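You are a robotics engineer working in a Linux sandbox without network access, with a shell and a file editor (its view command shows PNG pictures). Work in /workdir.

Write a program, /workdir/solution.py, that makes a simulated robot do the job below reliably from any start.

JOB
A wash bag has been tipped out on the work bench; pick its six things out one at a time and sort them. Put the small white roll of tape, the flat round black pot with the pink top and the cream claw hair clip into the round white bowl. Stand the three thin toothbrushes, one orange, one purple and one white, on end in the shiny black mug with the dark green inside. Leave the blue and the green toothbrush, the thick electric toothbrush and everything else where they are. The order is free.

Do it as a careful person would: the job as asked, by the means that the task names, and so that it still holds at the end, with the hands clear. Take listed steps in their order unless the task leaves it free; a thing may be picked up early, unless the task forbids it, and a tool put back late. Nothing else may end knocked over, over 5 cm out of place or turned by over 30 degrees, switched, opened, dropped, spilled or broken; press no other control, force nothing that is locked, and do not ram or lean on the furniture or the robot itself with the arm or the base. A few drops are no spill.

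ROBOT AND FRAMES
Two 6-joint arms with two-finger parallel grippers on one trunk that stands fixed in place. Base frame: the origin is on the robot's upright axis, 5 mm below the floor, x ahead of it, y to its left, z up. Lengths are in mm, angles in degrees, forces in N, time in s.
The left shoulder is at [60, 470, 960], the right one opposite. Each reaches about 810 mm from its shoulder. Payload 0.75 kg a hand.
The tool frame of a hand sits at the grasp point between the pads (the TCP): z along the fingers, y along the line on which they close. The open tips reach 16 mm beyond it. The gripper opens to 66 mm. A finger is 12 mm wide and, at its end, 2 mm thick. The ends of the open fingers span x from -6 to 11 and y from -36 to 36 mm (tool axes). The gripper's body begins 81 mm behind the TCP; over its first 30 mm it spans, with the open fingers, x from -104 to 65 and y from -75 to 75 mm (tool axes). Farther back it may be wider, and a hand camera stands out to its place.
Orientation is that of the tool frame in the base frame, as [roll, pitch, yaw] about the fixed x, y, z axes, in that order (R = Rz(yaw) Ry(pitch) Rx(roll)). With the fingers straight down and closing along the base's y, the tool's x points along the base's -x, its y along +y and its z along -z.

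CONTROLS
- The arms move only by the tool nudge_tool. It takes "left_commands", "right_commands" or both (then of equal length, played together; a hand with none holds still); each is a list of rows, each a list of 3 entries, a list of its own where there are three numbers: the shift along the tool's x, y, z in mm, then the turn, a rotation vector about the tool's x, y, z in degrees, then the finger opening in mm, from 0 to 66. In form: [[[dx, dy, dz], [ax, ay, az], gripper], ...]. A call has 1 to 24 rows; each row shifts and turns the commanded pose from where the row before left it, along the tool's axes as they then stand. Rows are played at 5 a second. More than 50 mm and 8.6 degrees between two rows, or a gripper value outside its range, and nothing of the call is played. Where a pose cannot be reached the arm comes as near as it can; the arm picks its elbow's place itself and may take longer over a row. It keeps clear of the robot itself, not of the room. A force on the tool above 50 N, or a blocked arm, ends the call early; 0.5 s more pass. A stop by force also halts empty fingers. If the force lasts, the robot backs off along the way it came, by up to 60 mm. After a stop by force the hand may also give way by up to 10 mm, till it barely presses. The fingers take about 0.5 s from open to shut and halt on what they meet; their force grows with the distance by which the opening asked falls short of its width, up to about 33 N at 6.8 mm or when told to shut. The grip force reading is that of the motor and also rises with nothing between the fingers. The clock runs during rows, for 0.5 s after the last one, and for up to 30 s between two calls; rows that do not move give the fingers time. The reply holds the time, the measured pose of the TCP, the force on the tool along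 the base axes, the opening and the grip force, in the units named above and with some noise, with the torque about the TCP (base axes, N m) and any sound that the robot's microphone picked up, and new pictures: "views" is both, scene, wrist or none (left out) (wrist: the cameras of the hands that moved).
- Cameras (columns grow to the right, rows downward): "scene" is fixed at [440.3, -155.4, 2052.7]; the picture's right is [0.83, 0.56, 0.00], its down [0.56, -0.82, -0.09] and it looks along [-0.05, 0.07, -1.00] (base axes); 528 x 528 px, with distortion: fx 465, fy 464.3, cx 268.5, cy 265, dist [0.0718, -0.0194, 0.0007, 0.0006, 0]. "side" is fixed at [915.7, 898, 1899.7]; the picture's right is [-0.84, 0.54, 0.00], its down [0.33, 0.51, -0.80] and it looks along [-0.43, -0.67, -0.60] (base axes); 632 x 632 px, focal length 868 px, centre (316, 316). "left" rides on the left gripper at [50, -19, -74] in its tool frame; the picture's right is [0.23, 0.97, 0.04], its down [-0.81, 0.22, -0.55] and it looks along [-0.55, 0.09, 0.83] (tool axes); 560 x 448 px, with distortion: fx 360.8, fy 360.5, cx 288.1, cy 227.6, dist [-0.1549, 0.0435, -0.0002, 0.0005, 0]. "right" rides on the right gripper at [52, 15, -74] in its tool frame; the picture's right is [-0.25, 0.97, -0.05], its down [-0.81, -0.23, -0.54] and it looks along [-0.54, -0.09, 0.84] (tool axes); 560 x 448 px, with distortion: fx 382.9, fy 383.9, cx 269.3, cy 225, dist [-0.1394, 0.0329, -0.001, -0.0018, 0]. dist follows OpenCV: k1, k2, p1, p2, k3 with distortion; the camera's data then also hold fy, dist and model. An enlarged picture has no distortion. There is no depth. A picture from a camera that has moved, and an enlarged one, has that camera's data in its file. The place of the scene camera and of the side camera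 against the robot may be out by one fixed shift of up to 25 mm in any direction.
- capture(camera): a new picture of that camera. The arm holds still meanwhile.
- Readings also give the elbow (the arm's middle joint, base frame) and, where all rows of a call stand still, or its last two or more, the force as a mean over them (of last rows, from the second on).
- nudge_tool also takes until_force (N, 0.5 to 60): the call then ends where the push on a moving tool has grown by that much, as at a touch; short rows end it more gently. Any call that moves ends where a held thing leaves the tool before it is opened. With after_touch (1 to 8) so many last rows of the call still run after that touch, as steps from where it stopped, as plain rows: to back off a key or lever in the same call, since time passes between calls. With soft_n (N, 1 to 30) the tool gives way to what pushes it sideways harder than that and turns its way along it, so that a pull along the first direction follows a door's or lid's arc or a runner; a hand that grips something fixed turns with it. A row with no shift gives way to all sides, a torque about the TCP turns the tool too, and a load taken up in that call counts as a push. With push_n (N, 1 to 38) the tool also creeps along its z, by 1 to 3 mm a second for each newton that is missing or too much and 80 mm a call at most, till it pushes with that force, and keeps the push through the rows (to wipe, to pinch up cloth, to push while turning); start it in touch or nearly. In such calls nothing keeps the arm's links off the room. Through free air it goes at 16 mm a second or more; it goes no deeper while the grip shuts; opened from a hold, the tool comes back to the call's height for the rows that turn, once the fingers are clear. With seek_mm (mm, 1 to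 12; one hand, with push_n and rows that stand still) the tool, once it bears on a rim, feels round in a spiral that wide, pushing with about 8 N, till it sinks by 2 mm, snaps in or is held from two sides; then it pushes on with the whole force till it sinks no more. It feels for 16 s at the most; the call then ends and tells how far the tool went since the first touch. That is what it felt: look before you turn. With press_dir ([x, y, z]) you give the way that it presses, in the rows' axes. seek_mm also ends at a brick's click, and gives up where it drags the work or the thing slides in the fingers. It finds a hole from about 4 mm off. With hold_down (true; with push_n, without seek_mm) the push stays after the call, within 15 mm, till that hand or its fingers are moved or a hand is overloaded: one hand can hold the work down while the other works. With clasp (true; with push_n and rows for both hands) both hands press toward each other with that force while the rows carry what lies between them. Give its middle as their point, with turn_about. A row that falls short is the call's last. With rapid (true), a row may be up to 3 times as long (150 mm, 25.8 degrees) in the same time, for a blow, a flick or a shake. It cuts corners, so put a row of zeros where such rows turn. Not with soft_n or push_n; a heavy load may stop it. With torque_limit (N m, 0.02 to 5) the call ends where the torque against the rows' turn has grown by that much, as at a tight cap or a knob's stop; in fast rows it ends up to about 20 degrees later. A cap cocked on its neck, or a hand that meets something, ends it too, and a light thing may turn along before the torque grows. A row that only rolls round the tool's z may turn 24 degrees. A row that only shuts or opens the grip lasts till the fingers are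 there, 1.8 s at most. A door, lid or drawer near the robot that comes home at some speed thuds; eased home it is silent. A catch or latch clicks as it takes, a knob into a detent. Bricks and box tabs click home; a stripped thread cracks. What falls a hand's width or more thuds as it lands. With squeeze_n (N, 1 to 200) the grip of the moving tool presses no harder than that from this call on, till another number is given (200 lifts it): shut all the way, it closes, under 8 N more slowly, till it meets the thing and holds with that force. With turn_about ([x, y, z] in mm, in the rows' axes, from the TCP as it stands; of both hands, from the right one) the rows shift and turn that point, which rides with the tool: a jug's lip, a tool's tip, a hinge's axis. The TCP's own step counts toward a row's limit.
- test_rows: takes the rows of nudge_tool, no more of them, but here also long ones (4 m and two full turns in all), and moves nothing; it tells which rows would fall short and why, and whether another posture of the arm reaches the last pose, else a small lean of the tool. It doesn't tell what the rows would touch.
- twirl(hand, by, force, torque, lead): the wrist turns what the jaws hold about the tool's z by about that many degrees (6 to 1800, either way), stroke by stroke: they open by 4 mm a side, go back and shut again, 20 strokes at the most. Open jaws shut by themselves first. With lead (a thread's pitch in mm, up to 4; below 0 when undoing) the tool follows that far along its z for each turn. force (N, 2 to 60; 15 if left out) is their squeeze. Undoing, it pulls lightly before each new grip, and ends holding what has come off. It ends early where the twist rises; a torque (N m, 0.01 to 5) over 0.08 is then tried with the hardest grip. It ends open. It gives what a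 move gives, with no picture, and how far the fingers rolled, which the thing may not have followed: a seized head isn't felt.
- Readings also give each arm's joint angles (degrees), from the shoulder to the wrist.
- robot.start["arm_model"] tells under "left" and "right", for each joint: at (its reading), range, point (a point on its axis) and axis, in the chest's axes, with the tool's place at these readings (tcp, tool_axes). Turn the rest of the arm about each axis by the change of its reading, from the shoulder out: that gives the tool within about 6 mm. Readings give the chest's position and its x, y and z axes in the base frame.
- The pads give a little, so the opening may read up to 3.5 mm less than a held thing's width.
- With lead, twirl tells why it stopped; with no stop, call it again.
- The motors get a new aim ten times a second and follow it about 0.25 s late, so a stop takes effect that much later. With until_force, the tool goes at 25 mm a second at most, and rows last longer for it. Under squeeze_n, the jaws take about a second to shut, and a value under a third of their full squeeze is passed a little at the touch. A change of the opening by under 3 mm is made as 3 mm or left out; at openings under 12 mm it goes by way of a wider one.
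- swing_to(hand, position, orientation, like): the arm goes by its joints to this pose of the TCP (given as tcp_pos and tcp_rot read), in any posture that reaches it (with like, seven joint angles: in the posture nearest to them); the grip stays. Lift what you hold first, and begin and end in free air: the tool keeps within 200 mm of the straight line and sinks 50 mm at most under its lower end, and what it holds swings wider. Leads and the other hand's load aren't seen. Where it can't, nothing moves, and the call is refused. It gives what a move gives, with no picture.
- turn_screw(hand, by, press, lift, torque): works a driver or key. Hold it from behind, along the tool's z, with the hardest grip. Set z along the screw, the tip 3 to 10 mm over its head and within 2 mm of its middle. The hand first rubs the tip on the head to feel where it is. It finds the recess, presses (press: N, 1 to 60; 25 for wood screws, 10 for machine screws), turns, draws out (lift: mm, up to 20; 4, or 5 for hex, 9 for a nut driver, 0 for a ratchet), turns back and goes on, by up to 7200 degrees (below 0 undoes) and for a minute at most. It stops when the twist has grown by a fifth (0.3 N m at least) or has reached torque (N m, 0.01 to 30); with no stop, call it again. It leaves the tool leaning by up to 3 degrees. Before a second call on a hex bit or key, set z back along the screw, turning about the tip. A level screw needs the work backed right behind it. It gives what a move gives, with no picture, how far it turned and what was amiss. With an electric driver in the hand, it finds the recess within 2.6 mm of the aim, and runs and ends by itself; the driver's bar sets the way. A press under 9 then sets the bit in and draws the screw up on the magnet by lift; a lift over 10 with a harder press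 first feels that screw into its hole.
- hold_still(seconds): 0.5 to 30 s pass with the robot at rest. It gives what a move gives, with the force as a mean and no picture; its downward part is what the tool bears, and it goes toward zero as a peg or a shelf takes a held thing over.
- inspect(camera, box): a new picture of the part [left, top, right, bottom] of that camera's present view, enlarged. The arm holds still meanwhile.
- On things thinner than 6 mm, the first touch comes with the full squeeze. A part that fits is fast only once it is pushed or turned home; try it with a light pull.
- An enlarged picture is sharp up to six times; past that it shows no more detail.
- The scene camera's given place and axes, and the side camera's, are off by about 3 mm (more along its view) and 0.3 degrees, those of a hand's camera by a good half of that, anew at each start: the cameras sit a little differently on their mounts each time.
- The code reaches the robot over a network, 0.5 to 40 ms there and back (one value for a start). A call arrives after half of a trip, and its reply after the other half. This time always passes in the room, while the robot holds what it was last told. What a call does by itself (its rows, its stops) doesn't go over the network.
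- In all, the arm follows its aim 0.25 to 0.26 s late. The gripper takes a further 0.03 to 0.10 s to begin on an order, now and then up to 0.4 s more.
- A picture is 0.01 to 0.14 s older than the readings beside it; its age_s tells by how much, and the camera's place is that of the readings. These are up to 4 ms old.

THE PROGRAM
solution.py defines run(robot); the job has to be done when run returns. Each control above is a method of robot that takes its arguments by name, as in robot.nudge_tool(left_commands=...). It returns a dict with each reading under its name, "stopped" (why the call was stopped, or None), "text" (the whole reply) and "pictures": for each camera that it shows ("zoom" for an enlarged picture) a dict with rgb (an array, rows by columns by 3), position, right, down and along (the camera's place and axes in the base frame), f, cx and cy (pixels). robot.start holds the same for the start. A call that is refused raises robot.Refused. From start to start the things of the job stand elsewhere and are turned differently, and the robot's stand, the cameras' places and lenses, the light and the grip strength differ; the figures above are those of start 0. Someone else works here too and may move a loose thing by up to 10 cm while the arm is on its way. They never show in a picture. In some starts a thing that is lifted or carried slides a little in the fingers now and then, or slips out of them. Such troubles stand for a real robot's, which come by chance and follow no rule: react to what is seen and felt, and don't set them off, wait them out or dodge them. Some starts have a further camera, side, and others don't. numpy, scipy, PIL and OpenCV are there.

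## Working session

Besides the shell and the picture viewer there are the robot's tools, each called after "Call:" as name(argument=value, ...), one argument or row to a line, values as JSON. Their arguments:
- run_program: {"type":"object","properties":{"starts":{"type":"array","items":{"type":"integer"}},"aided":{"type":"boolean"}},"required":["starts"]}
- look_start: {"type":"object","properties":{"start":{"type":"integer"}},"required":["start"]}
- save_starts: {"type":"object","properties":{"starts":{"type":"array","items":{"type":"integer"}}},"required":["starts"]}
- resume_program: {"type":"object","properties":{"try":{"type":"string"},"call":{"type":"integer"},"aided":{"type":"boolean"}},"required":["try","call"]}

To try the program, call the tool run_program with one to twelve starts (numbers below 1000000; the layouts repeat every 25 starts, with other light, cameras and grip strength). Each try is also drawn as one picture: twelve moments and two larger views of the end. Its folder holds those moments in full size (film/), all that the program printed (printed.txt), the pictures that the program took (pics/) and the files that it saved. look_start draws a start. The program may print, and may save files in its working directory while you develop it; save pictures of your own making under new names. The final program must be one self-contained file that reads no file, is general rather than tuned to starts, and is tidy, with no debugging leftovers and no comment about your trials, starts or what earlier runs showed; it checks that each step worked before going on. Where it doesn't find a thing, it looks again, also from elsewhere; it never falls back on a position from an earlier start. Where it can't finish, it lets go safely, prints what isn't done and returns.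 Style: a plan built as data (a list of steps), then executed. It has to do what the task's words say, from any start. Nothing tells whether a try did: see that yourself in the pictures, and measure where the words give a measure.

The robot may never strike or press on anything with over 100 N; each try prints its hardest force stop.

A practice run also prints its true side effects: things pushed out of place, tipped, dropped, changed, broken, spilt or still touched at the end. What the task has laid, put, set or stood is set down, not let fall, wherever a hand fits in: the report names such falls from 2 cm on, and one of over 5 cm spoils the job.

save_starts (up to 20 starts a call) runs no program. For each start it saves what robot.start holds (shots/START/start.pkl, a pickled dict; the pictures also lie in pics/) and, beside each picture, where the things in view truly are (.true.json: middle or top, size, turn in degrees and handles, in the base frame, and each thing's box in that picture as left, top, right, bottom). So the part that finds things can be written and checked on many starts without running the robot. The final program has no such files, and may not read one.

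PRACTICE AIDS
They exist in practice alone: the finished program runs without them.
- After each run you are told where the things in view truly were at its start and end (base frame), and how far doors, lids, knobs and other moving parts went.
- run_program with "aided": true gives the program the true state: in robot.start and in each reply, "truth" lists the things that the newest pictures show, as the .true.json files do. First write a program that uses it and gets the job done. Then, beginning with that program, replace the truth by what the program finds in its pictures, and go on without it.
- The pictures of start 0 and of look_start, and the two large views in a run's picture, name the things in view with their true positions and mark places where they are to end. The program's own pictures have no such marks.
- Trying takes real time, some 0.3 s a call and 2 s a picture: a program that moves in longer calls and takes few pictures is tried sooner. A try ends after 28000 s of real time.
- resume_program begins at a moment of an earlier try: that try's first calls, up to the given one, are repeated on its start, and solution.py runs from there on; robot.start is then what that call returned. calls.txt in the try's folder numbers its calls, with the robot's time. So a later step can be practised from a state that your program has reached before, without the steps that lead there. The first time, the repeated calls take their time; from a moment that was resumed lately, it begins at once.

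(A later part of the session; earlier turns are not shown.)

Call:
run_program(
  starts=[500,505,509,511,512,513,514,515],
)

```text
start 500: the program ran to its end; ended at 499 s after 414 calls; force stops 0; side effects: none; picture: runs/027_start500/film.png
truly, at the start (base frame, mm): tape roll middle [510.0, -58.0, 925.0], turned 91.0 degrees; washing bowl middle [537.0, 234.0, 941.0], turned -5.0 degrees; gel pot middle [418.0, -39.0, 920.0], turned 81.0 degrees; hair clip middle [477.0, -240.0, 930.0], turned 162.0 degrees; toothbrush middle [566.0, -97.0, 919.0], turned 82.0 degrees; tooth mug middle [502.0, -413.0, 964.0], turned -167.0 degrees; toothbrush middle [595.0, -116.0, 919.0], turned -95.0 degrees; toothbrush middle [484.0, -77.0, 919.0], turned 84.0 degrees; cleaning cloth middle [521.0, 527.0, 914.0], its own corners [[613.0, 449.0, 914.0], [599.0, 614.0, 914.0], [434.0, 603.0, 914.0], [448.0, 438.0, 915.0]], 100% lying open; fifth hair clip jaw middle [483.0, -228.0, 930.0], turned to -0.0 degrees (shut 0.0, open 45.0); saline bottle cap middle [649.0, -193.0, 1014.0], turned -41.0 degrees; folded glasses middle [584.0, 710.0, 933.0], turned -105.0 degrees; saline bottle middle [649.0, -193.0, 965.0], turned -41.0 degrees
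truly, at the end (base frame, mm): tape roll middle [537.0, 243.0, 924.0], turned -62.0 degrees; washing bowl middle [537.0, 234.0, 941.0], turned -5.0 degrees; gel pot middle [556.0, 249.0, 941.0], turned -133.0 degrees; hair clip middle [520.0, 204.0, 938.0], turned 150.0 degrees; toothbrush middle [513.0, -392.0, 999.0], turned 33.0 degrees; tooth mug middle [503.0, -412.0, 964.0], turned -167.0 degrees; toothbrush middle [520.0, -435.0, 1005.0], turned -31.0 degrees; toothbrush middle [528.0, -413.0, 1000.0], turned -40.0 degrees; second monday morning lid middle [345.0, -813.0, 933.0], turned to -0.0 degrees (shut 0.0, open 115.0); cleaning cloth middle [521.0, 527.0, 914.0], its own corners [[613.0, 449.0, 914.0], [599.0, 614.0, 914.0], [434.0, 603.0, 914.0], [448.0, 438.0, 915.0]], 100% lying open; second tuesday morning lid middle [344.0, -841.0, 933.0], turned to -0.0 degrees (shut 0.0, open 115.0); second wednesday morning lid middle [343.0, -869.0, 933.0], turned to -0.0 degrees (shut 0.0, open 115.0); second thursday morning lid middle [343.0, -897.0, 933.0], turned to -0.0 degrees (shut 0.0, open 115.0); morning pill organiser middle [346.0, -897.0, 921.0], turned -91.0 degrees; second friday morning lid middle [342.0, -925.0, 933.0], turned to -0.0 degrees (shut 0.0, open 115.0); pill crusher lever middle [657.0, -414.0, 1012.0], turned to -75.0 degrees (shut -75.0, open 0.0)
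truly, parts that move: fifth hair clip jaw turns from 0 (shut) to 45 (open) degrees: -0 at the start, -0 to -0 on the way, -0 at the end; second monday morning lid turns from 0 (shut) to 115 (open) degrees: -0 at the start, -0 to -0 on the way, -0 at the end; second tuesday morning lid turns from 0 (shut) to 115 (open) degrees: -0 at the start, -0 to -0 on the way, -0 at the end; second wednesday morning lid turns from 0 (shut) to 115 (open) degrees: -0 at the start, -0 to -0 on the way, -0 at the end; second thursday morning lid turns from 0 (shut) to 115 (open) degrees: -0 at the start, -0 to -0 on the way, -0 at the end; second friday morning lid turns from 0 (shut) to 115 (open) degrees: -0 at the start, -0 to -0 on the way, -0 at the end; pill crusher lever turns from -75 (shut) to 0 (open) degrees: -75 at the start, -75 to -75 on the way, -75 at the end; battery tester slider slides from 0 (shut) to 15 (open) mm: -0 at the start, -0 to -0 on the way, -0 at the end
the tape is no longer where it was
stopped in row 7 (left hand): the held thing left the tool; the commanded pose is now the measured one

start 505: the program ran to its end; ended at 390 s after 289 calls; force stops 0; side effects: none; picture: runs/027_start505/film.png
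truly, at the start (base frame, mm): tape roll middle [494.0, 108.0, 923.0], turned 91.0 degrees; washing bowl middle [400.0, 295.0, 938.0], turned -10.0 degrees; gel pot middle [383.0, 149.0, 914.0], turned 155.0 degrees; hair clip middle [424.0, -20.0, 926.0], turned -58.0 degrees; toothbrush middle [573.0, 97.0, 913.0], turned -100.0 degrees; tooth mug middle [519.0, -221.0, 958.0], turned -124.0 degrees; toothbrush middle [513.0, 86.0, 913.0], turned 87.0 degrees; toothbrush middle [478.0, 82.0, 913.0], turned 91.0 degrees; second monday morning lid middle [408.0, -658.0, 926.0], turned to -0.0 degrees (shut 0.0, open 115.0); second tuesday morning lid middle [411.0, -686.0, 926.0], turned to -0.0 degrees (shut 0.0, open 115.0); fifth hair clip jaw middle [409.0, -26.0, 926.0], turned to -0.0 degrees (shut 0.0, open 45.0); second wednesday morning lid middle [413.0, -713.0, 926.0], turned to -0.0 degrees (shut 0.0, open 115.0); second thursday morning lid middle [415.0, -741.0, 926.0], turned to -0.0 degrees (shut 0.0, open 115.0); morning pill organiser middle [418.0, -741.0, 915.0], turned -85.0 degrees; second friday morning lid middle [417.0, -768.0, 926.0], turned to -0.0 degrees (shut 0.0, open 115.0); tablet middle [617.0, -444.0, 912.0], turned -85.0 degrees
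truly, at the end (base frame, mm): tape roll middle [384.0, 306.0, 918.0], turned -30.0 degrees; washing bowl middle [402.0, 290.0, 938.0], turned -10.0 degrees; gel pot middle [418.0, 274.0, 928.0], turned 6.0 degrees; hair clip middle [388.0, 304.0, 948.0], turned -150.0 degrees; toothbrush middle [536.0, -239.0, 994.0], turned -4.0 degrees; tooth mug middle [519.0, -221.0, 958.0], turned -124.0 degrees; toothbrush middle [531.0, -199.0, 993.0], turned 28.0 degrees; toothbrush middle [543.0, -217.0, 993.0], turned 37.0 degrees; second monday morning lid middle [408.0, -658.0, 926.0], turned to -0.0 degrees (shut 0.0, open 115.0); second tuesday morning lid middle [411.0, -686.0, 926.0], turned to -0.0 degrees (shut 0.0, open 115.0); second wednesday morning lid middle [413.0, -713.0, 926.0], turned to -0.0 degrees (shut 0.0, open 115.0); cleaning cloth middle [442.0, 694.0, 908.0], its own corners [[541.0, 626.0, 908.0], [510.0, 788.0, 908.0], [347.0, 760.0, 908.0], [378.0, 598.0, 908.0]], 100% lying open; fifth hair clip jaw middle [383.0, 319.0, 948.0], turned to -0.0 degrees (shut 0.0, open 45.0); second thursday morning lid middle [415.0, -741.0, 926.0], turned to -0.0 degrees (shut 0.0, open 115.0); morning pill organiser middle [418.0, -741.0, 915.0], turned -85.0 degrees; second friday morning lid middle [417.0, -768.0, 926.0], turned to -0.0 degrees (shut 0.0, open 115.0)
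truly, parts that move: second monday morning lid turns from 0 (shut) to 115 (open) degrees: -0 at the start, -0 to -0 on the way, -0 at the end; second tuesday morning lid turns from 0 (shut) to 115 (open) degrees: -0 at the start, -0 to -0 on the way, -0 at the end; fifth hair clip jaw turns from 0 (shut) to 45 (open) degrees: -0 at the start, -0 to -0 on the way, -0 at the end; second wednesday morning lid turns from 0 (shut) to 115 (open) degrees: -0 at the start, -0 to -0 on the way, -0 at the end; second thursday morning lid turns from 0 (shut) to 115 (open) degrees: -0 at the start, -0 to -0 on the way, -0 at the end; second friday morning lid turns from 0 (shut) to 115 (open) degrees: -0 at the start, -0 to -0 on the way, -0 at the end; second saturday morning lid turns from 0 (shut) to 115 (open) degrees: -0 at the start, -0 to -0 on the way, -0 at the end; pill crusher lever turns from -75 (shut) to 0 (open) degrees: -75 at the start, -75 to -75 on the way, -75 at the end

start 509: the program ran to its end; ended at 430 s after 287 calls; force stops 0; side effects: none; picture: runs/027_start509/film.png
truly, at the start (base frame, mm): tape roll middle [459.0, -77.0, 918.0], turned 67.0 degrees; washing bowl middle [398.0, 143.0, 939.0], turned 148.0 degrees; gel pot middle [368.0, -44.0, 915.0], turned 11.0 degrees; hair clip middle [339.0, -123.0, 927.0], turned 162.0 degrees; toothbrush middle [516.0, -108.0, 913.0], turned 84.0 degrees; tooth mug middle [420.0, -441.0, 957.0], turned 44.0 degrees; toothbrush middle [483.0, -120.0, 913.0], turned 88.0 degrees; toothbrush middle [443.0, -132.0, 913.0], turned 98.0 degrees; fifth hair clip jaw middle [346.0, -108.0, 926.0], turned to -0.0 degrees (shut 0.0, open 45.0); cleaning cloth middle [433.0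, 490.0, 908.0], its own corners [[530.0, 419.0, 908.0], [504.0, 581.0, 908.0], [341.0, 558.0, 908.0], [367.0, 396.0, 908.0]], 100% lying open; folded glasses middle [482.0, 675.0, 926.0], turned -101.0 degrees; pill crusher lever middle [623.0, -385.0, 1005.0], turned to -75.0 degrees (shut -75.0, open 0.0); battery tester slider middle [631.0, -174.0, 935.0], slid to -0.0 (shut 0.0, open 15.0)
truly, at the end (base frame, mm): tape roll middle [395.0, 116.0, 928.0], turned -180.0 degrees; washing bowl middle [394.0, 148.0, 939.0], turned 149.0 degrees; gel pot middle [382.0, 160.0, 919.0], turned -108.0 degrees; hair clip middle [339.0, -123.0, 927.0], turned 162.0 degrees; toothbrush middle [411.0, -421.0, 993.0], turned -175.0 degrees; tooth mug middle [432.0, -434.0, 957.0], turned 43.0 degrees; toothbrush middle [407.0, -445.0, 992.0], turned -119.0 degrees; toothbrush middle [452.0, -443.0, 991.0], turned -1.0 degrees; cleaning cloth middle [433.0, 490.0, 908.0], its own corners [[530.0, 419.0, 908.0], [504.0, 581.0, 908.0], [341.0, 558.0, 908.0], [367.0, 396.0, 908.0]], 100% lying open; pill crusher lever middle [623.0, -385.0, 1005.0], turned to -75.0 degrees (shut -75.0, open 0.0); tablet middle [613.0, -613.0, 912.0], turned -125.0 degrees; pill crusher middle [602.0, -419.0, 927.0], turned -32.0 degrees; tablet middle [632.0, -586.0, 912.0], turned -125.0 degrees
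truly, parts that move: fifth hair clip jaw turns from 0 (shut) to 45 (open) degrees: -0 at the start, -0 to -0 on the way, -0 at the end; pill crusher lever turns from -75 (shut) to 0 (open) degrees: -75 at the start, -75 to -75 on the way, -75 at the end; battery tester slider slides from 0 (shut) to 15 (open) mm: -0 at the start, -0 to -0 on the way, -0 at the end; second monday morning lid turns from 0 (shut) to 115 (open) degrees: -0 at the start, -0 to -0 on the way, -0 at the end; second tuesday morning lid turns from 0 (shut) to 115 (open) degrees: -0 at the start, -0 to -0 on the way, -0 at the end; second wednesday morning lid turns from 0 (shut) to 115 (open) degrees: -0 at the start, -0 to -0 on the way, -0 at the end
there is no safe way to bring the tape to the bowl
stopped in row 4 (left hand): the held thing left the tool; the commanded pose is now the measured one
the clip is no longer where it was
there is no safe way to bring the tape to the bowl
there is no safe way to bring the clip to the bowl
there is no safe way to bring the clip to the bowl
there is no safe way to bring the clip to the bowl
not done: the clip is not in the bowl

start 511: the program ran to its end; ended at 406 s after 258 calls; force stops 0; side effects: none; picture: runs/027_start511/film.png
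truly, at the start (base frame, mm): tape roll middle [509.0, 14.0, 817.0], turned 96.0 degrees; washing bowl middle [445.0, 261.0, 831.0], turned -39.0 degrees; gel pot middle [422.0, -29.0, 810.0], turned 48.0 degrees; hair clip middle [427.0, -119.0, 820.0], turned 153.0 degrees; toothbrush middle [568.0, -9.0, 808.0], turned 104.0 degrees; tooth mug middle [523.0, -204.0, 848.0], turned 177.0 degrees; toothbrush middle [531.0, -14.0, 808.0], turned 98.0 degrees; toothbrush middle [493.0, -15.0, 808.0], turned 99.0 degrees; fifth hair clip jaw middle [435.0, -107.0, 820.0], turned to -0.0 degrees (shut 0.0, open 45.0); pill crusher lever middle [639.0, -217.0, 891.0], turned to -75.0 degrees (shut -75.0, open 0.0); rechargeable battery middle [590.0, 165.0, 811.0], turned -70.0 degrees; rechargeable battery middle [613.0, 174.0, 811.0], turned -70.0 degrees; battery tray middle [625.0, 178.0, 809.0], turned -70.0 degrees
truly, at the end (base frame, mm): tape roll middle [457.0, 242.0, 813.0], turned 121.0 degrees; washing bowl middle [444.0, 260.0, 831.0], turned -40.0 degrees; gel pot middle [447.0, 280.0, 821.0], turned -177.0 degrees; hair clip middle [431.0, 240.0, 836.0], turned -46.0 degrees; toothbrush middle [511.0, -183.0, 880.0], turned 26.0 degrees; tooth mug middle [502.0, -204.0, 848.0], turned 177.0 degrees; toothbrush middle [521.0, -216.0, 877.0], turned -9.0 degrees; toothbrush middle [523.0, -198.0, 879.0], turned -15.0 degrees; cleaning cloth middle [419.0, 524.0, 804.0], its own corners [[511.0, 473.0, 804.0], [472.0, 613.0, 804.0], [330.0, 576.0, 804.0], [370.0, 435.0, 805.0]], 100% lying open; folded glasses middle [443.0, 693.0, 820.0], turned -94.0 degrees; second monday morning lid middle [493.0, -664.0, 821.0], turned to -0.0 degrees (shut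 0.0, open 115.0); second tuesday morning lid middle [497.0, -688.0, 821.0], turned to -0.0 degrees (shut 0.0, open 115.0); second wednesday morning lid middle [501.0, -713.0, 821.0], turned to -0.0 degrees (shut 0.0, open 115.0)
truly, parts that move: fifth hair clip jaw turns from 0 (shut) to 45 (open) degrees: -0 at the start, -0 to -0 on the way, -0 at the end; pill crusher lever turns from -75 (shut) to 0 (open) degrees: -75 at the start, -75 to -75 on the way, -75 at the end; second monday morning lid turns from 0 (shut) to 115 (open) degrees: -0 at the start, -0 to -0 on the way, -0 at the end; second tuesday morning lid turns from 0 (shut) to 115 (open) degrees: -0 at the start, -0 to -0 on the way, -0 at the end; second wednesday morning lid turns from 0 (shut) to 115 (open) degrees: -0 at the start, -0 to -0 on the way, -0 at the end; battery tester slider slides from 0 (shut) to 13 (open) mm: -0 at the start, -0 to -0 on the way, -0 at the end; dental drawer slides from 0 (shut) to 306 (open) mm: 0 at the start, 0 to 0 on the way, 0 at the end; tablet drawer slides from 0 (shut) to 306 (open) mm: 0 at the start, 0 to 0 on the way, 0 at the end

start 512: the program ran to its end; ended at 277 s after 231 calls; force stops 0; side effects: none; picture: runs/027_start512/film.png
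truly, at the start (base frame, mm): tape roll middle [502.0, 151.0, 920.0], turned 99.0 degrees; washing bowl middle [423.0, 366.0, 937.0], turned 83.0 degrees; gel pot middle [408.0, 163.0, 912.0], turned -179.0 degrees; hair clip middle [403.0, 57.0, 924.0], turned 77.0 degrees; toothbrush middle [509.0, 135.0, 910.0], turned 96.0 degrees; tooth mug middle [526.0, -80.0, 955.0], turned 89.0 degrees; toothbrush middle [478.0, 132.0, 910.0], turned 96.0 degrees; toothbrush middle [448.0, 129.0, 910.0], turned 96.0 degrees; second monday morning lid middle [450.0, -613.0, 924.0], turned to -0.0 degrees (shut 0.0, open 115.0); second tuesday morning lid middle [455.0, -640.0, 924.0], turned to -0.0 degrees (shut 0.0, open 115.0); fifth hair clip jaw middle [419.0, 52.0, 924.0], turned to -0.0 degrees (shut 0.0, open 45.0); second wednesday morning lid middle [460.0, -668.0, 924.0], turned to -0.0 degrees (shut 0.0, open 115.0); second thursday morning lid middle [465.0, -696.0, 924.0], turned to -0.0 degrees (shut 0.0, open 115.0); morning pill organiser middle [468.0, -696.0, 912.0], turned -80.0 degrees; second friday morning lid middle [470.0, -724.0, 924.0], turned to -0.0 degrees (shut 0.0, open 115.0); second saturday morning lid middle [475.0, -752.0, 924.0], turned to -0.0 degrees (shut 0.0, open 115.0)
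truly, at the end (base frame, mm): tape roll middle [395.0, 358.0, 915.0], turned -124.0 degrees; washing bowl middle [419.0, 371.0, 937.0], turned 83.0 degrees; gel pot middle [432.0, 390.0, 925.0], turned -86.0 degrees; hair clip middle [397.0, 344.0, 946.0], turned 147.0 degrees; toothbrush middle [556.0, -81.0, 997.0], turned -40.0 degrees; tooth mug middle [526.0, -80.0, 955.0], turned 89.0 degrees; toothbrush middle [508.0, -94.0, 990.0], turned -111.0 degrees; toothbrush middle [529.0, -106.0, 991.0], turned -121.0 degrees; second monday morning lid middle [450.0, -613.0, 924.0], turned to -0.0 degrees (shut 0.0, open 115.0); cleaning cloth middle [349.0, 734.0, 905.0], its own corners [[455.0, 677.0, 905.0], [408.0, 835.0, 905.0], [248.0, 791.0, 905.0], [295.0, 632.0, 906.0]], 100% lying open; second tuesday morning lid middle [455.0, -640.0, 924.0], turned to -0.0 degrees (shut 0.0, open 115.0); second wednesday morning lid middle [460.0, -668.0, 924.0], turned to -0.0 degrees (shut 0.0, open 115.0); fifth hair clip jaw middle [408.0, 356.0, 946.0], turned to -0.0 degrees (shut 0.0, open 45.0); second thursday morning lid middle [465.0, -696.0, 924.0], turned to -0.0 degrees (shut 0.0, open 115.0); morning pill organiser middle [468.0, -696.0, 912.0], turned -80.0 degrees; second friday morning lid middle [470.0, -724.0, 924.0], turned to -0.0 degrees (shut 0.0, open 115.0)
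truly, parts that move: second monday morning lid turns from 0 (shut) to 115 (open) degrees: -0 at the start, -0 to -0 on the way, -0 at the end; second tuesday morning lid turns from 0 (shut) to 115 (open) degrees: -0 at the start, -0 to -0 on the way, -0 at the end; fifth hair clip jaw turns from 0 (shut) to 45 (open) degrees: -0 at the start, -0 to -0 on the way, -0 at the end; second wednesday morning lid turns from 0 (shut) to 115 (open) degrees: -0 at the start, -0 to -0 on the way, -0 at the end; second thursday morning lid turns from 0 (shut) to 115 (open) degrees: -0 at the start, -0 to -0 on the way, -0 at the end; second friday morning lid turns from 0 (shut) to 115 (open) degrees: -0 at the start, -0 to -0 on the way, -0 at the end; second saturday morning lid turns from 0 (shut) to 115 (open) degrees: -0 at the start, -0 to -0 on the way, -0 at the end; pill crusher lever turns from -75 (shut) to 0 (open) degrees: -75 at the start, -75 to -75 on the way, -75 at the end

start 513: the program ran to its end; ended at 343 s after 236 calls; force stops 0; side effects: none; picture: runs/027_start513/film.png
truly, at the start (base frame, mm): tape roll middle [411.0, -139.0, 824.0], turned 90.0 degrees; washing bowl middle [430.0, 47.0, 837.0], turned -148.0 degrees; gel pot middle [309.0, -104.0, 818.0], turned -107.0 degrees; hair clip middle [364.0, -283.0, 828.0], turned 138.0 degrees; toothbrush middle [490.0, -168.0, 817.0], turned 97.0 degrees; tooth mug middle [430.0, -439.0, 857.0], turned -40.0 degrees; toothbrush middle [445.0, -166.0, 817.0], turned 86.0 degrees; toothbrush middle [400.0, -164.0, 817.0], turned 97.0 degrees; saline bottle cap middle [536.0, -320.0, 914.0], turned -92.0 degrees; fifth hair clip jaw middle [374.0, -274.0, 827.0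], turned to -0.0 degrees (shut 0.0, open 45.0); saline bottle middle [536.0, -320.0, 865.0], turned -92.0 degrees; cleaning cloth middle [452.0, 384.0, 813.0], its own corners [[532.0, 312.0, 813.0], [524.0, 460.0, 813.0], [376.0, 454.0, 813.0], [385.0, 306.0, 813.0]], 100% lying open; pill crusher lever middle [634.0, -448.0, 901.0], turned to -75.0 degrees (shut -75.0, open 0.0); folded glasses middle [513.0, 546.0, 829.0], turned -107.0 degrees; tablet middle [491.0, -592.0, 816.0], turned -137.0 degrees; tablet middle [470.0, -612.0, 816.0], turned -137.0 degrees
truly, at the end (base frame, mm): tape roll middle [447.0, 44.0, 821.0], turned 119.0 degrees; washing bowl middle [430.0, 47.0, 837.0], turned -148.0 degrees; gel pot middle [452.0, 47.0, 837.0], turned -35.0 degrees; hair clip middle [417.0, 43.0, 831.0], turned -85.0 degrees; toothbrush middle [417.0, -458.0, 891.0], turned 73.0 degrees; tooth mug middle [435.0, -442.0, 857.0], turned -40.0 degrees; toothbrush middle [430.0, -460.0, 887.0], turned -104.0 degrees; toothbrush middle [442.0, -463.0, 889.0], turned -106.0 degrees; tablet middle [448.0, -632.0, 816.0], turned -137.0 degrees; second monday morning lid middle [265.0, -805.0, 830.0], turned to -0.0 degrees (shut 0.0, open 115.0); tablet middle [470.0, -612.0, 816.0], turned -137.0 degrees; folded glasses middle [513.0, 546.0, 829.0], turned -107.0 degrees; tablet middle [471.0, -656.0, 816.0], turned -137.0 degrees; tablet middle [491.0, -592.0, 816.0], turned -137.0 degrees; tablet dish middle [481.0, -624.0, 815.0], turned -137.0 degrees; second tuesday morning lid middle [264.0, -831.0, 830.0], turned to -0.0 degrees (shut 0.0, open 115.0)
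truly, parts that move: fifth hair clip jaw turns from 0 (shut) to 45 (open) degrees: -0 at the start, -0 to -0 on the way, -0 at the end; pill crusher lever turns from -75 (shut) to 0 (open) degrees: -75 at the start, -75 to -75 on the way, -75 at the end; second monday morning lid turns from 0 (shut) to 115 (open) degrees: -0 at the start, -0 to -0 on the way, -0 at the end; second tuesday morning lid turns from 0 (shut) to 115 (open) degrees: -0 at the start, -0 to -0 on the way, -0 at the end; battery tester slider slides from 0 (shut) to 13 (open) mm: -0 at the start, -0 to -0 on the way, -0 at the end; dental drawer slides from 0 (shut) to 310 (open) mm: 0 at the start, 0 to 0 on the way, 0 at the end; second wednesday morning lid turns from 0 (shut) to 115 (open) degrees: -0 at the start, -0 to -0 on the way, -0 at the end; tablet drawer slides from 0 (shut) to 310 (open) mm: 0 at the start, 0 to 0 on the way, 0 at the end
the mug is no longer where it was

start 514: the program ran to its end; ended at 289 s after 212 calls; force stops 0; side effects: none; picture: runs/027_start514/film.png
truly, at the start (base frame, mm): tape roll middle [470.0, 156.0, 923.0], turned 97.0 degrees; washing bowl middle [421.0, 363.0, 939.0], turned 105.0 degrees; gel pot middle [411.0, 157.0, 915.0], turned -173.0 degrees; hair clip middle [409.0, 71.0, 927.0], turned 82.0 degrees; toothbrush middle [520.0, 125.0, 912.0], turned 96.0 degrees; tooth mug middle [553.0, -86.0, 957.0], turned 92.0 degrees; toothbrush middle [490.0, 128.0, 912.0], turned 96.0 degrees; toothbrush middle [457.0, 128.0, 912.0], turned 97.0 degrees; second monday morning lid middle [467.0, -614.0, 926.0], turned to -0.0 degrees (shut 0.0, open 115.0); fifth hair clip jaw middle [425.0, 67.0, 926.0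], turned to -0.0 degrees (shut 0.0, open 45.0); second tuesday morning lid middle [472.0, -642.0, 926.0], turned to -0.0 degrees (shut 0.0, open 115.0); second wednesday morning lid middle [478.0, -669.0, 926.0], turned to -0.0 degrees (shut 0.0, open 115.0); second thursday morning lid middle [483.0, -697.0, 926.0], turned to -0.0 degrees (shut 0.0, open 115.0); morning pill organiser middle [486.0, -696.0, 914.0], turned -79.0 degrees; second friday morning lid middle [488.0, -724.0, 926.0], turned to -0.0 degrees (shut 0.0, open 115.0); second saturday morning lid middle [493.0, -752.0, 926.0], turned to -0.0 degrees (shut 0.0, open 115.0)
truly, at the end (base frame, mm): tape roll middle [416.0, 338.0, 918.0], turned 178.0 degrees; washing bowl middle [421.0, 364.0, 939.0], turned 105.0 degrees; gel pot middle [424.0, 387.0, 928.0], turned 153.0 degrees; hair clip middle [421.0, 345.0, 949.0], turned 0.0 degrees; toothbrush middle [580.0, -66.0, 1003.0], turned -2.0 degrees; tooth mug middle [553.0, -86.0, 957.0], turned 92.0 degrees; toothbrush middle [577.0, -86.0, 992.0], turned 28.0 degrees; toothbrush middle [545.0, -107.0, 992.0], turned -89.0 degrees; cleaning cloth middle [355.0, 732.0, 908.0], its own corners [[461.0, 676.0, 907.0], [413.0, 834.0, 907.0], [254.0, 788.0, 907.0], [302.0, 630.0, 908.0]], 100% lying open; second monday morning lid middle [467.0, -614.0, 926.0], turned to -0.0 degrees (shut 0.0, open 115.0); second tuesday morning lid middle [472.0, -642.0, 926.0], turned to -0.0 degrees (shut 0.0, open 115.0); second wednesday morning lid middle [478.0, -669.0, 926.0], turned to -0.0 degrees (shut 0.0, open 115.0); fifth hair clip jaw middle [419.0, 329.0, 948.0], turned to -0.0 degrees (shut 0.0, open 45.0); second thursday morning lid middle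 [483.0, -697.0, 926.0], turned to -0.0 degrees (shut 0.0, open 115.0); comb middle [519.0, 543.0, 906.0], turned -117.0 degrees; morning pill organiser middle [486.0, -696.0, 914.0], turned -79.0 degrees
truly, parts that move: second monday morning lid turns from 0 (shut) to 115 (open) degrees: -0 at the start, -0 to -0 on the way, -0 at the end; fifth hair clip jaw turns from 0 (shut) to 45 (open) degrees: -0 at the start, -0 to -0 on the way, -0 at the end; second tuesday morning lid turns from 0 (shut) to 115 (open) degrees: -0 at the start, -0 to -0 on the way, -0 at the end; second wednesday morning lid turns from 0 (shut) to 115 (open) degrees: -0 at the start, -0 to -0 on the way, -0 at the end; second thursday morning lid turns from 0 (shut) to 115 (open) degrees: -0 at the start, -0 to -0 on the way, -0 at the end; second friday morning lid turns from 0 (shut) to 115 (open) degrees: -0 at the start, -0 to -0 on the way, -0 at the end; second saturday morning lid turns from 0 (shut) to 115 (open) degrees: -0 at the start, -0 to -0 on the way, -0 at the end; battery tester slider slides from 0 (shut) to 15 (open) mm: -0 at the start, -0 to -0 on the way, -0 at the end
the pot is no longer where it was

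start 515: the program ran to its end; ended at 348 s after 240 calls; force stops 0; side effects: none; picture: runs/027_start515/film.png
truly, at the start (base frame, mm): tape roll middle [457.0, -19.0, 926.0], turned 109.0 degrees; washing bowl middle [447.0, 196.0, 942.0], turned 78.0 degrees; gel pot middle [389.0, -3.0, 918.0], turned 177.0 degrees; hair clip middle [364.0, -89.0, 930.0], turned 86.0 degrees; toothbrush middle [493.0, -43.0, 915.0], turned 83.0 degrees; tooth mug middle [485.0, -249.0, 960.0], turned 86.0 degrees; toothbrush middle [454.0, -40.0, 915.0], turned 86.0 degrees; toothbrush middle [423.0, -38.0, 915.0], turned 86.0 degrees; fifth hair clip jaw middle [380.0, -93.0, 929.0], turned to -0.0 degrees (shut 0.0, open 45.0); cleaning cloth middle [432.0, 575.0, 911.0], its own corners [[526.0, 500.0, 911.0], [507.0, 664.0, 911.0], [343.0, 649.0, 911.0], [362.0, 484.0, 911.0]], 100% lying open; pill crusher lever middle [632.0, -306.0, 1009.0], turned to -75.0 degrees (shut -75.0, open 0.0); saline bottle cap middle [685.0, -196.0, 1024.0], turned -124.0 degrees; comb middle [584.0, 325.0, 910.0], turned -86.0 degrees; folded glasses middle [490.0, 760.0, 929.0], turned -104.0 degrees; water jug middle [675.0, 513.0, 970.0], turned 31.0 degrees; battery tester slider middle [637.0, -46.0, 938.0], slid to -0.0 (shut 0.0, open 15.0)
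truly, at the end (base frame, mm): tape roll middle [472.0, 205.0, 921.0], turned 140.0 degrees; washing bowl middle [447.0, 196.0, 942.0], turned 78.0 degrees; gel pot middle [441.0, 174.0, 932.0], turned 136.0 degrees; hair clip middle [421.0, 217.0, 952.0], turned -140.0 degrees; toothbrush middle [502.0, -268.0, 997.0], turned -4.0 degrees; tooth mug middle [485.0, -249.0, 960.0], turned 87.0 degrees; toothbrush middle [502.0, -235.0, 995.0], turned 21.0 degrees; toothbrush middle [511.0, -250.0, 998.0], turned 13.0 degrees; second monday morning lid middle [298.0, -772.0, 928.0], turned to -0.0 degrees (shut 0.0, open 115.0); cleaning cloth middle [432.0, 575.0, 911.0], its own corners [[526.0, 500.0, 911.0], [507.0, 664.0, 911.0], [343.0, 649.0, 911.0], [362.0, 484.0, 911.0]], 100% lying open; second tuesday morning lid middle [298.0, -799.0, 928.0], turned to -0.0 degrees (shut 0.0, open 115.0); second wednesday morning lid middle [298.0, -826.0, 928.0], turned to -0.0 degrees (shut 0.0, open 115.0); second thursday morning lid middle [298.0, -854.0, 928.0], turned to -0.0 degrees (shut 0.0, open 115.0); morning pill organiser middle [301.0, -854.0, 917.0], turned -90.0 degrees; tablet middle [547.0, -536.0, 915.0], turned -110.0 degrees; second friday morning lid middle [298.0, -881.0, 928.0], turned to -0.0 degrees (shut 0.0, open 115.0)
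truly, parts that move: fifth hair clip jaw turns from 0 (shut) to 45 (open) degrees: -0 at the start, -0 to -0 on the way, -0 at the end; pill crusher lever turns from -75 (shut) to 0 (open) degrees: -75 at the start, -75 to -75 on the way, -75 at the end; battery tester slider slides from 0 (shut) to 15 (open) mm: -0 at the start, -0 to -0 on the way, -0 at the end; second monday morning lid turns from 0 (shut) to 115 (open) degrees: -0 at the start, -0 to -0 on the way, -0 at the end; second tuesday morning lid turns from 0 (shut) to 115 (open) degrees: -0 at the start, -0 to -0 on the way, -0 at the end; second wednesday morning lid turns from 0 (shut) to 115 (open) degrees: -0 at the start, -0 to -0 on the way, -0 at the end; second thursday morning lid turns from 0 (shut) to 115 (open) degrees: -0 at the start, -0 to -0 on the way, -0 at the end; second friday morning lid turns from 0 (shut) to 115 (open) degrees: -0 at the start, -0 to -0 on the way, -0 at the end
```

View /workdir/runs/027_start509/film.png

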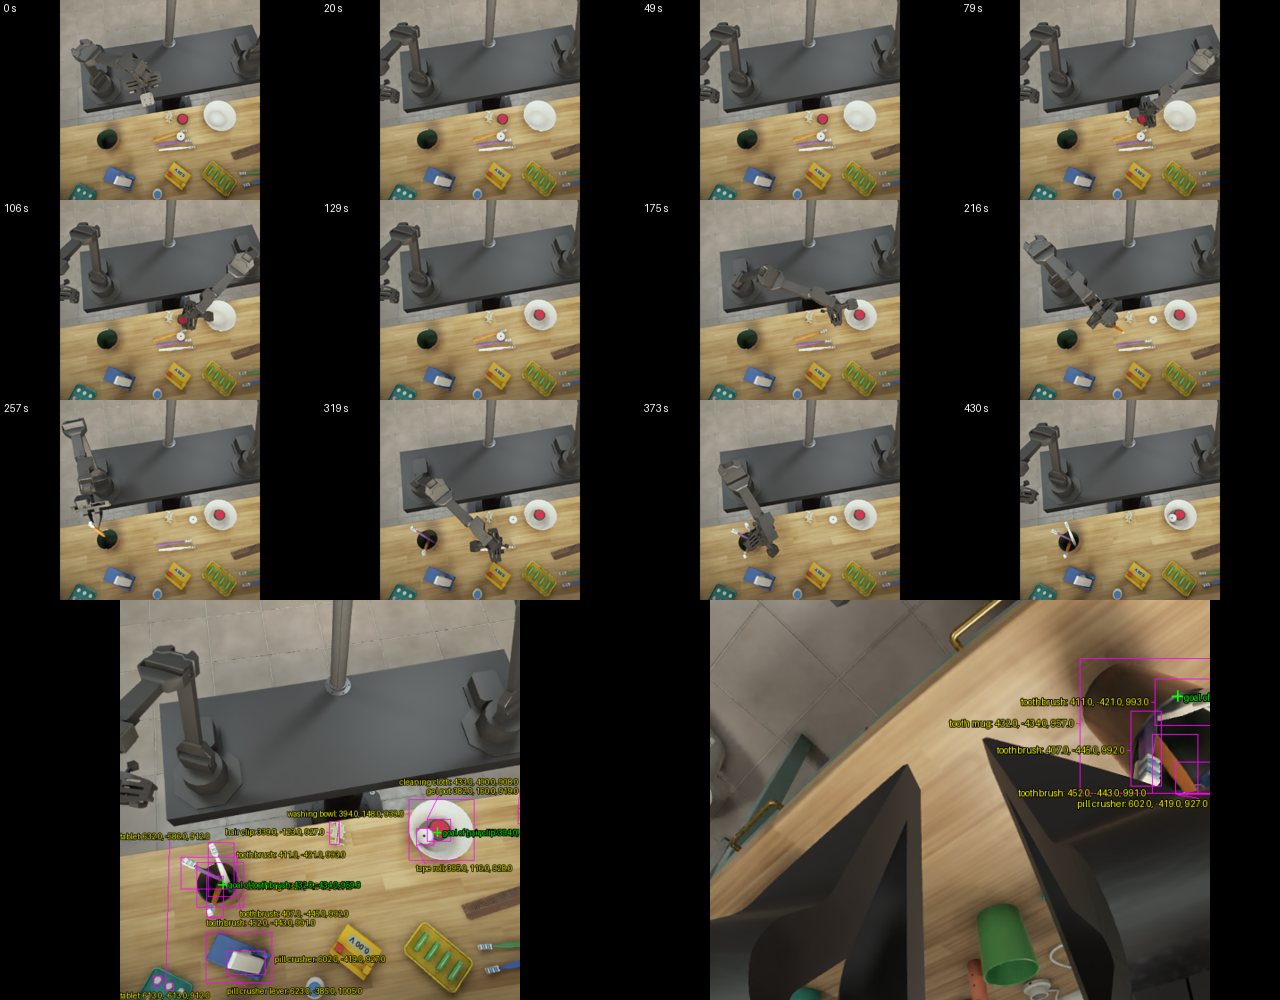

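```bash
cd /workdir; cat dev/raw.py; cat runs/027_start509/calls.txt | cut -c1-150 | head -150
```

```text
# helpers for runs without log.pkl: pictures from pics/
exec(open('/workdir/dev/common.py').read())
def rawpic(f):
    d=json.load(open(f[:-4]+'.json')); d['rgb']=cv2.imread(f)[...,::-1].copy(); return Picture.of(d)
def rawsurveys(run):
    fs=sorted(glob.glob(f'/workdir/runs/{run}/pics/*_zoom.png')); out=[]; last=-5
    for f in fs:
        n=int(f.split('/')[-1].split('_')[0])
        if n!=last+1: out.append([])
        out[-1].append(f); last=n
    return [g for g in out if len(g)>2]
1 1.4 s nudge_tool
2 3.9 s nudge_tool
3 3.9 s inspect
4 3.9 s inspect
5 3.9 s inspect
6 4.0 s inspect
7 4.0 s inspect
8 4.0 s inspect
9 7.7 s nudge_tool
10 8.4 s nudge_tool
11 9.7 s nudge_tool
12 10.4 s nudge_tool
13 14.4 s nudge_tool
14 15.1 s nudge_tool
15 16.4 s nudge_tool
16 17.1 s nudge_tool
17 19.9 s nudge_tool
18 36.4 s nudge_tool
19 37.1 s nudge_tool
20 38.5 s nudge_tool
21 39.2 s nudge_tool
22 43.1 s nudge_tool
23 43.8 s nudge_tool
24 45.2 s nudge_tool
25 45.9 s nudge_tool
26 48.6 s nudge_tool
27 61.2 s inspect
28 61.2 s inspect
29 61.2 s inspect
30 61.2 s inspect
31 61.2 s inspect
32 61.3 s inspect
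33 73.4 s nudge_tool
34 74.1 s nudge_tool
35 75.2 s nudge_tool
36 75.9 s nudge_tool
37 76.7 s nudge_tool
38 77.4 s nudge_tool
39 78.1 s nudge_tool
40 79.3 s nudge_tool
41 81.0 s nudge_tool
42 82.7 s nudge_tool
43 83.6 s nudge_tool
44 88.8 s nudge_tool
45 88.8 s inspect
46 88.8 s inspect
47 88.8 s inspect
48 88.9 s inspect
49 88.9 s inspect
50 88.9 s inspect
51 100.5 s nudge_tool
52 101.3 s nudge_tool
53 102.4 s nudge_tool
54 103.1 s nudge_tool
55 103.9 s nudge_tool
56 104.6 s nudge_tool
57 105.3 s nudge_tool
58 106.0 s nudge_tool
59 107.9 s nudge_tool
60 109.6 s nudge_tool
61 114.9 s nudge_tool
62 114.9 s inspect
63 115.6 s nudge_tool
64 117.3 s nudge_tool
65 118.3 s nudge_tool
66 119.2 s nudge_tool
67 120.1 s nudge_tool
68 120.8 s nudge_tool
69 121.6 s nudge_tool
70 122.5 s nudge_tool
71 124.8 s nudge_tool
72 128.7 s nudge_tool
73 128.7 s inspect
74 128.7 s inspect
75 128.7 s inspect
76 128.7 s inspect
77 128.8 s inspect
78 128.8 s inspect
79 139.6 s nudge_tool
80 140.4 s nudge_tool
81 145.7 s nudge_tool
82 145.7 s inspect
83 145.8 s inspect
84 145.8 s inspect
85 145.8 s inspect
86 145.8 s inspect
87 145.8 s inspect
88 153.0 s inspect
89 153.0 s inspect
90 153.1 s inspect
91 153.1 s inspect
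92 153.1 s inspect
93 153.1 s inspect
94 163.9 s nudge_tool
95 164.7 s nudge_tool
96 166.0 s nudge_tool
97 166.9 s nudge_tool
98 167.7 s nudge_tool
99 169.4 s nudge_tool
100 171.4 s nudge_tool
101 175.4 s nudge_tool
102 176.4 s nudge_tool
103 177.3 s nudge_tool
104 178.0 s nudge_tool
105 178.7 s nudge_tool
106 179.8 s nudge_tool
107 182.4 s nudge_tool
108 187.6 s nudge_tool
109 187.6 s inspect
110 187.7 s inspect
111 187.7 s inspect
112 187.7 s inspect
113 187.7 s inspect
114 187.7 s inspect
115 191.6 s inspect
116 191.6 s inspect
117 191.6 s inspect
118 191.6 s inspect
119 191.6 s inspect
120 191.7 s inspect
121 203.0 s nudge_tool
122 203.7 s nudge_tool
123 205.2 s nudge_tool
124 205.9 s nudge_tool
125 206.7 s nudge_tool
126 207.4 s nudge_tool
127 208.5 s nudge_tool
128 210.2 s nudge_tool
129 215.7 s nudge_tool
130 221.0 s nudge_tool
131 222.3 s nudge_tool
132 223.2 s nudge_tool
133 224.2 s nudge_tool
134 224.9 s nudge_tool
135 225.6 s nudge_tool
136 226.7 s nudge_tool
137 229.1 s nudge_tool
138 234.5 s nudge_tool
139 235.6 s nudge_tool
140 235.6 s inspect
141 235.7 s inspect
142 235.7 s inspect
143 235.7 s inspect
144 235.7 s inspect
145 235.7 s inspect
146 243.8 s nudge_tool
147 244.5 s nudge_tool
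148 246.0 s nudge_tool
149 246.7 s nudge_tool
150 247.4 s nudge_tool
```

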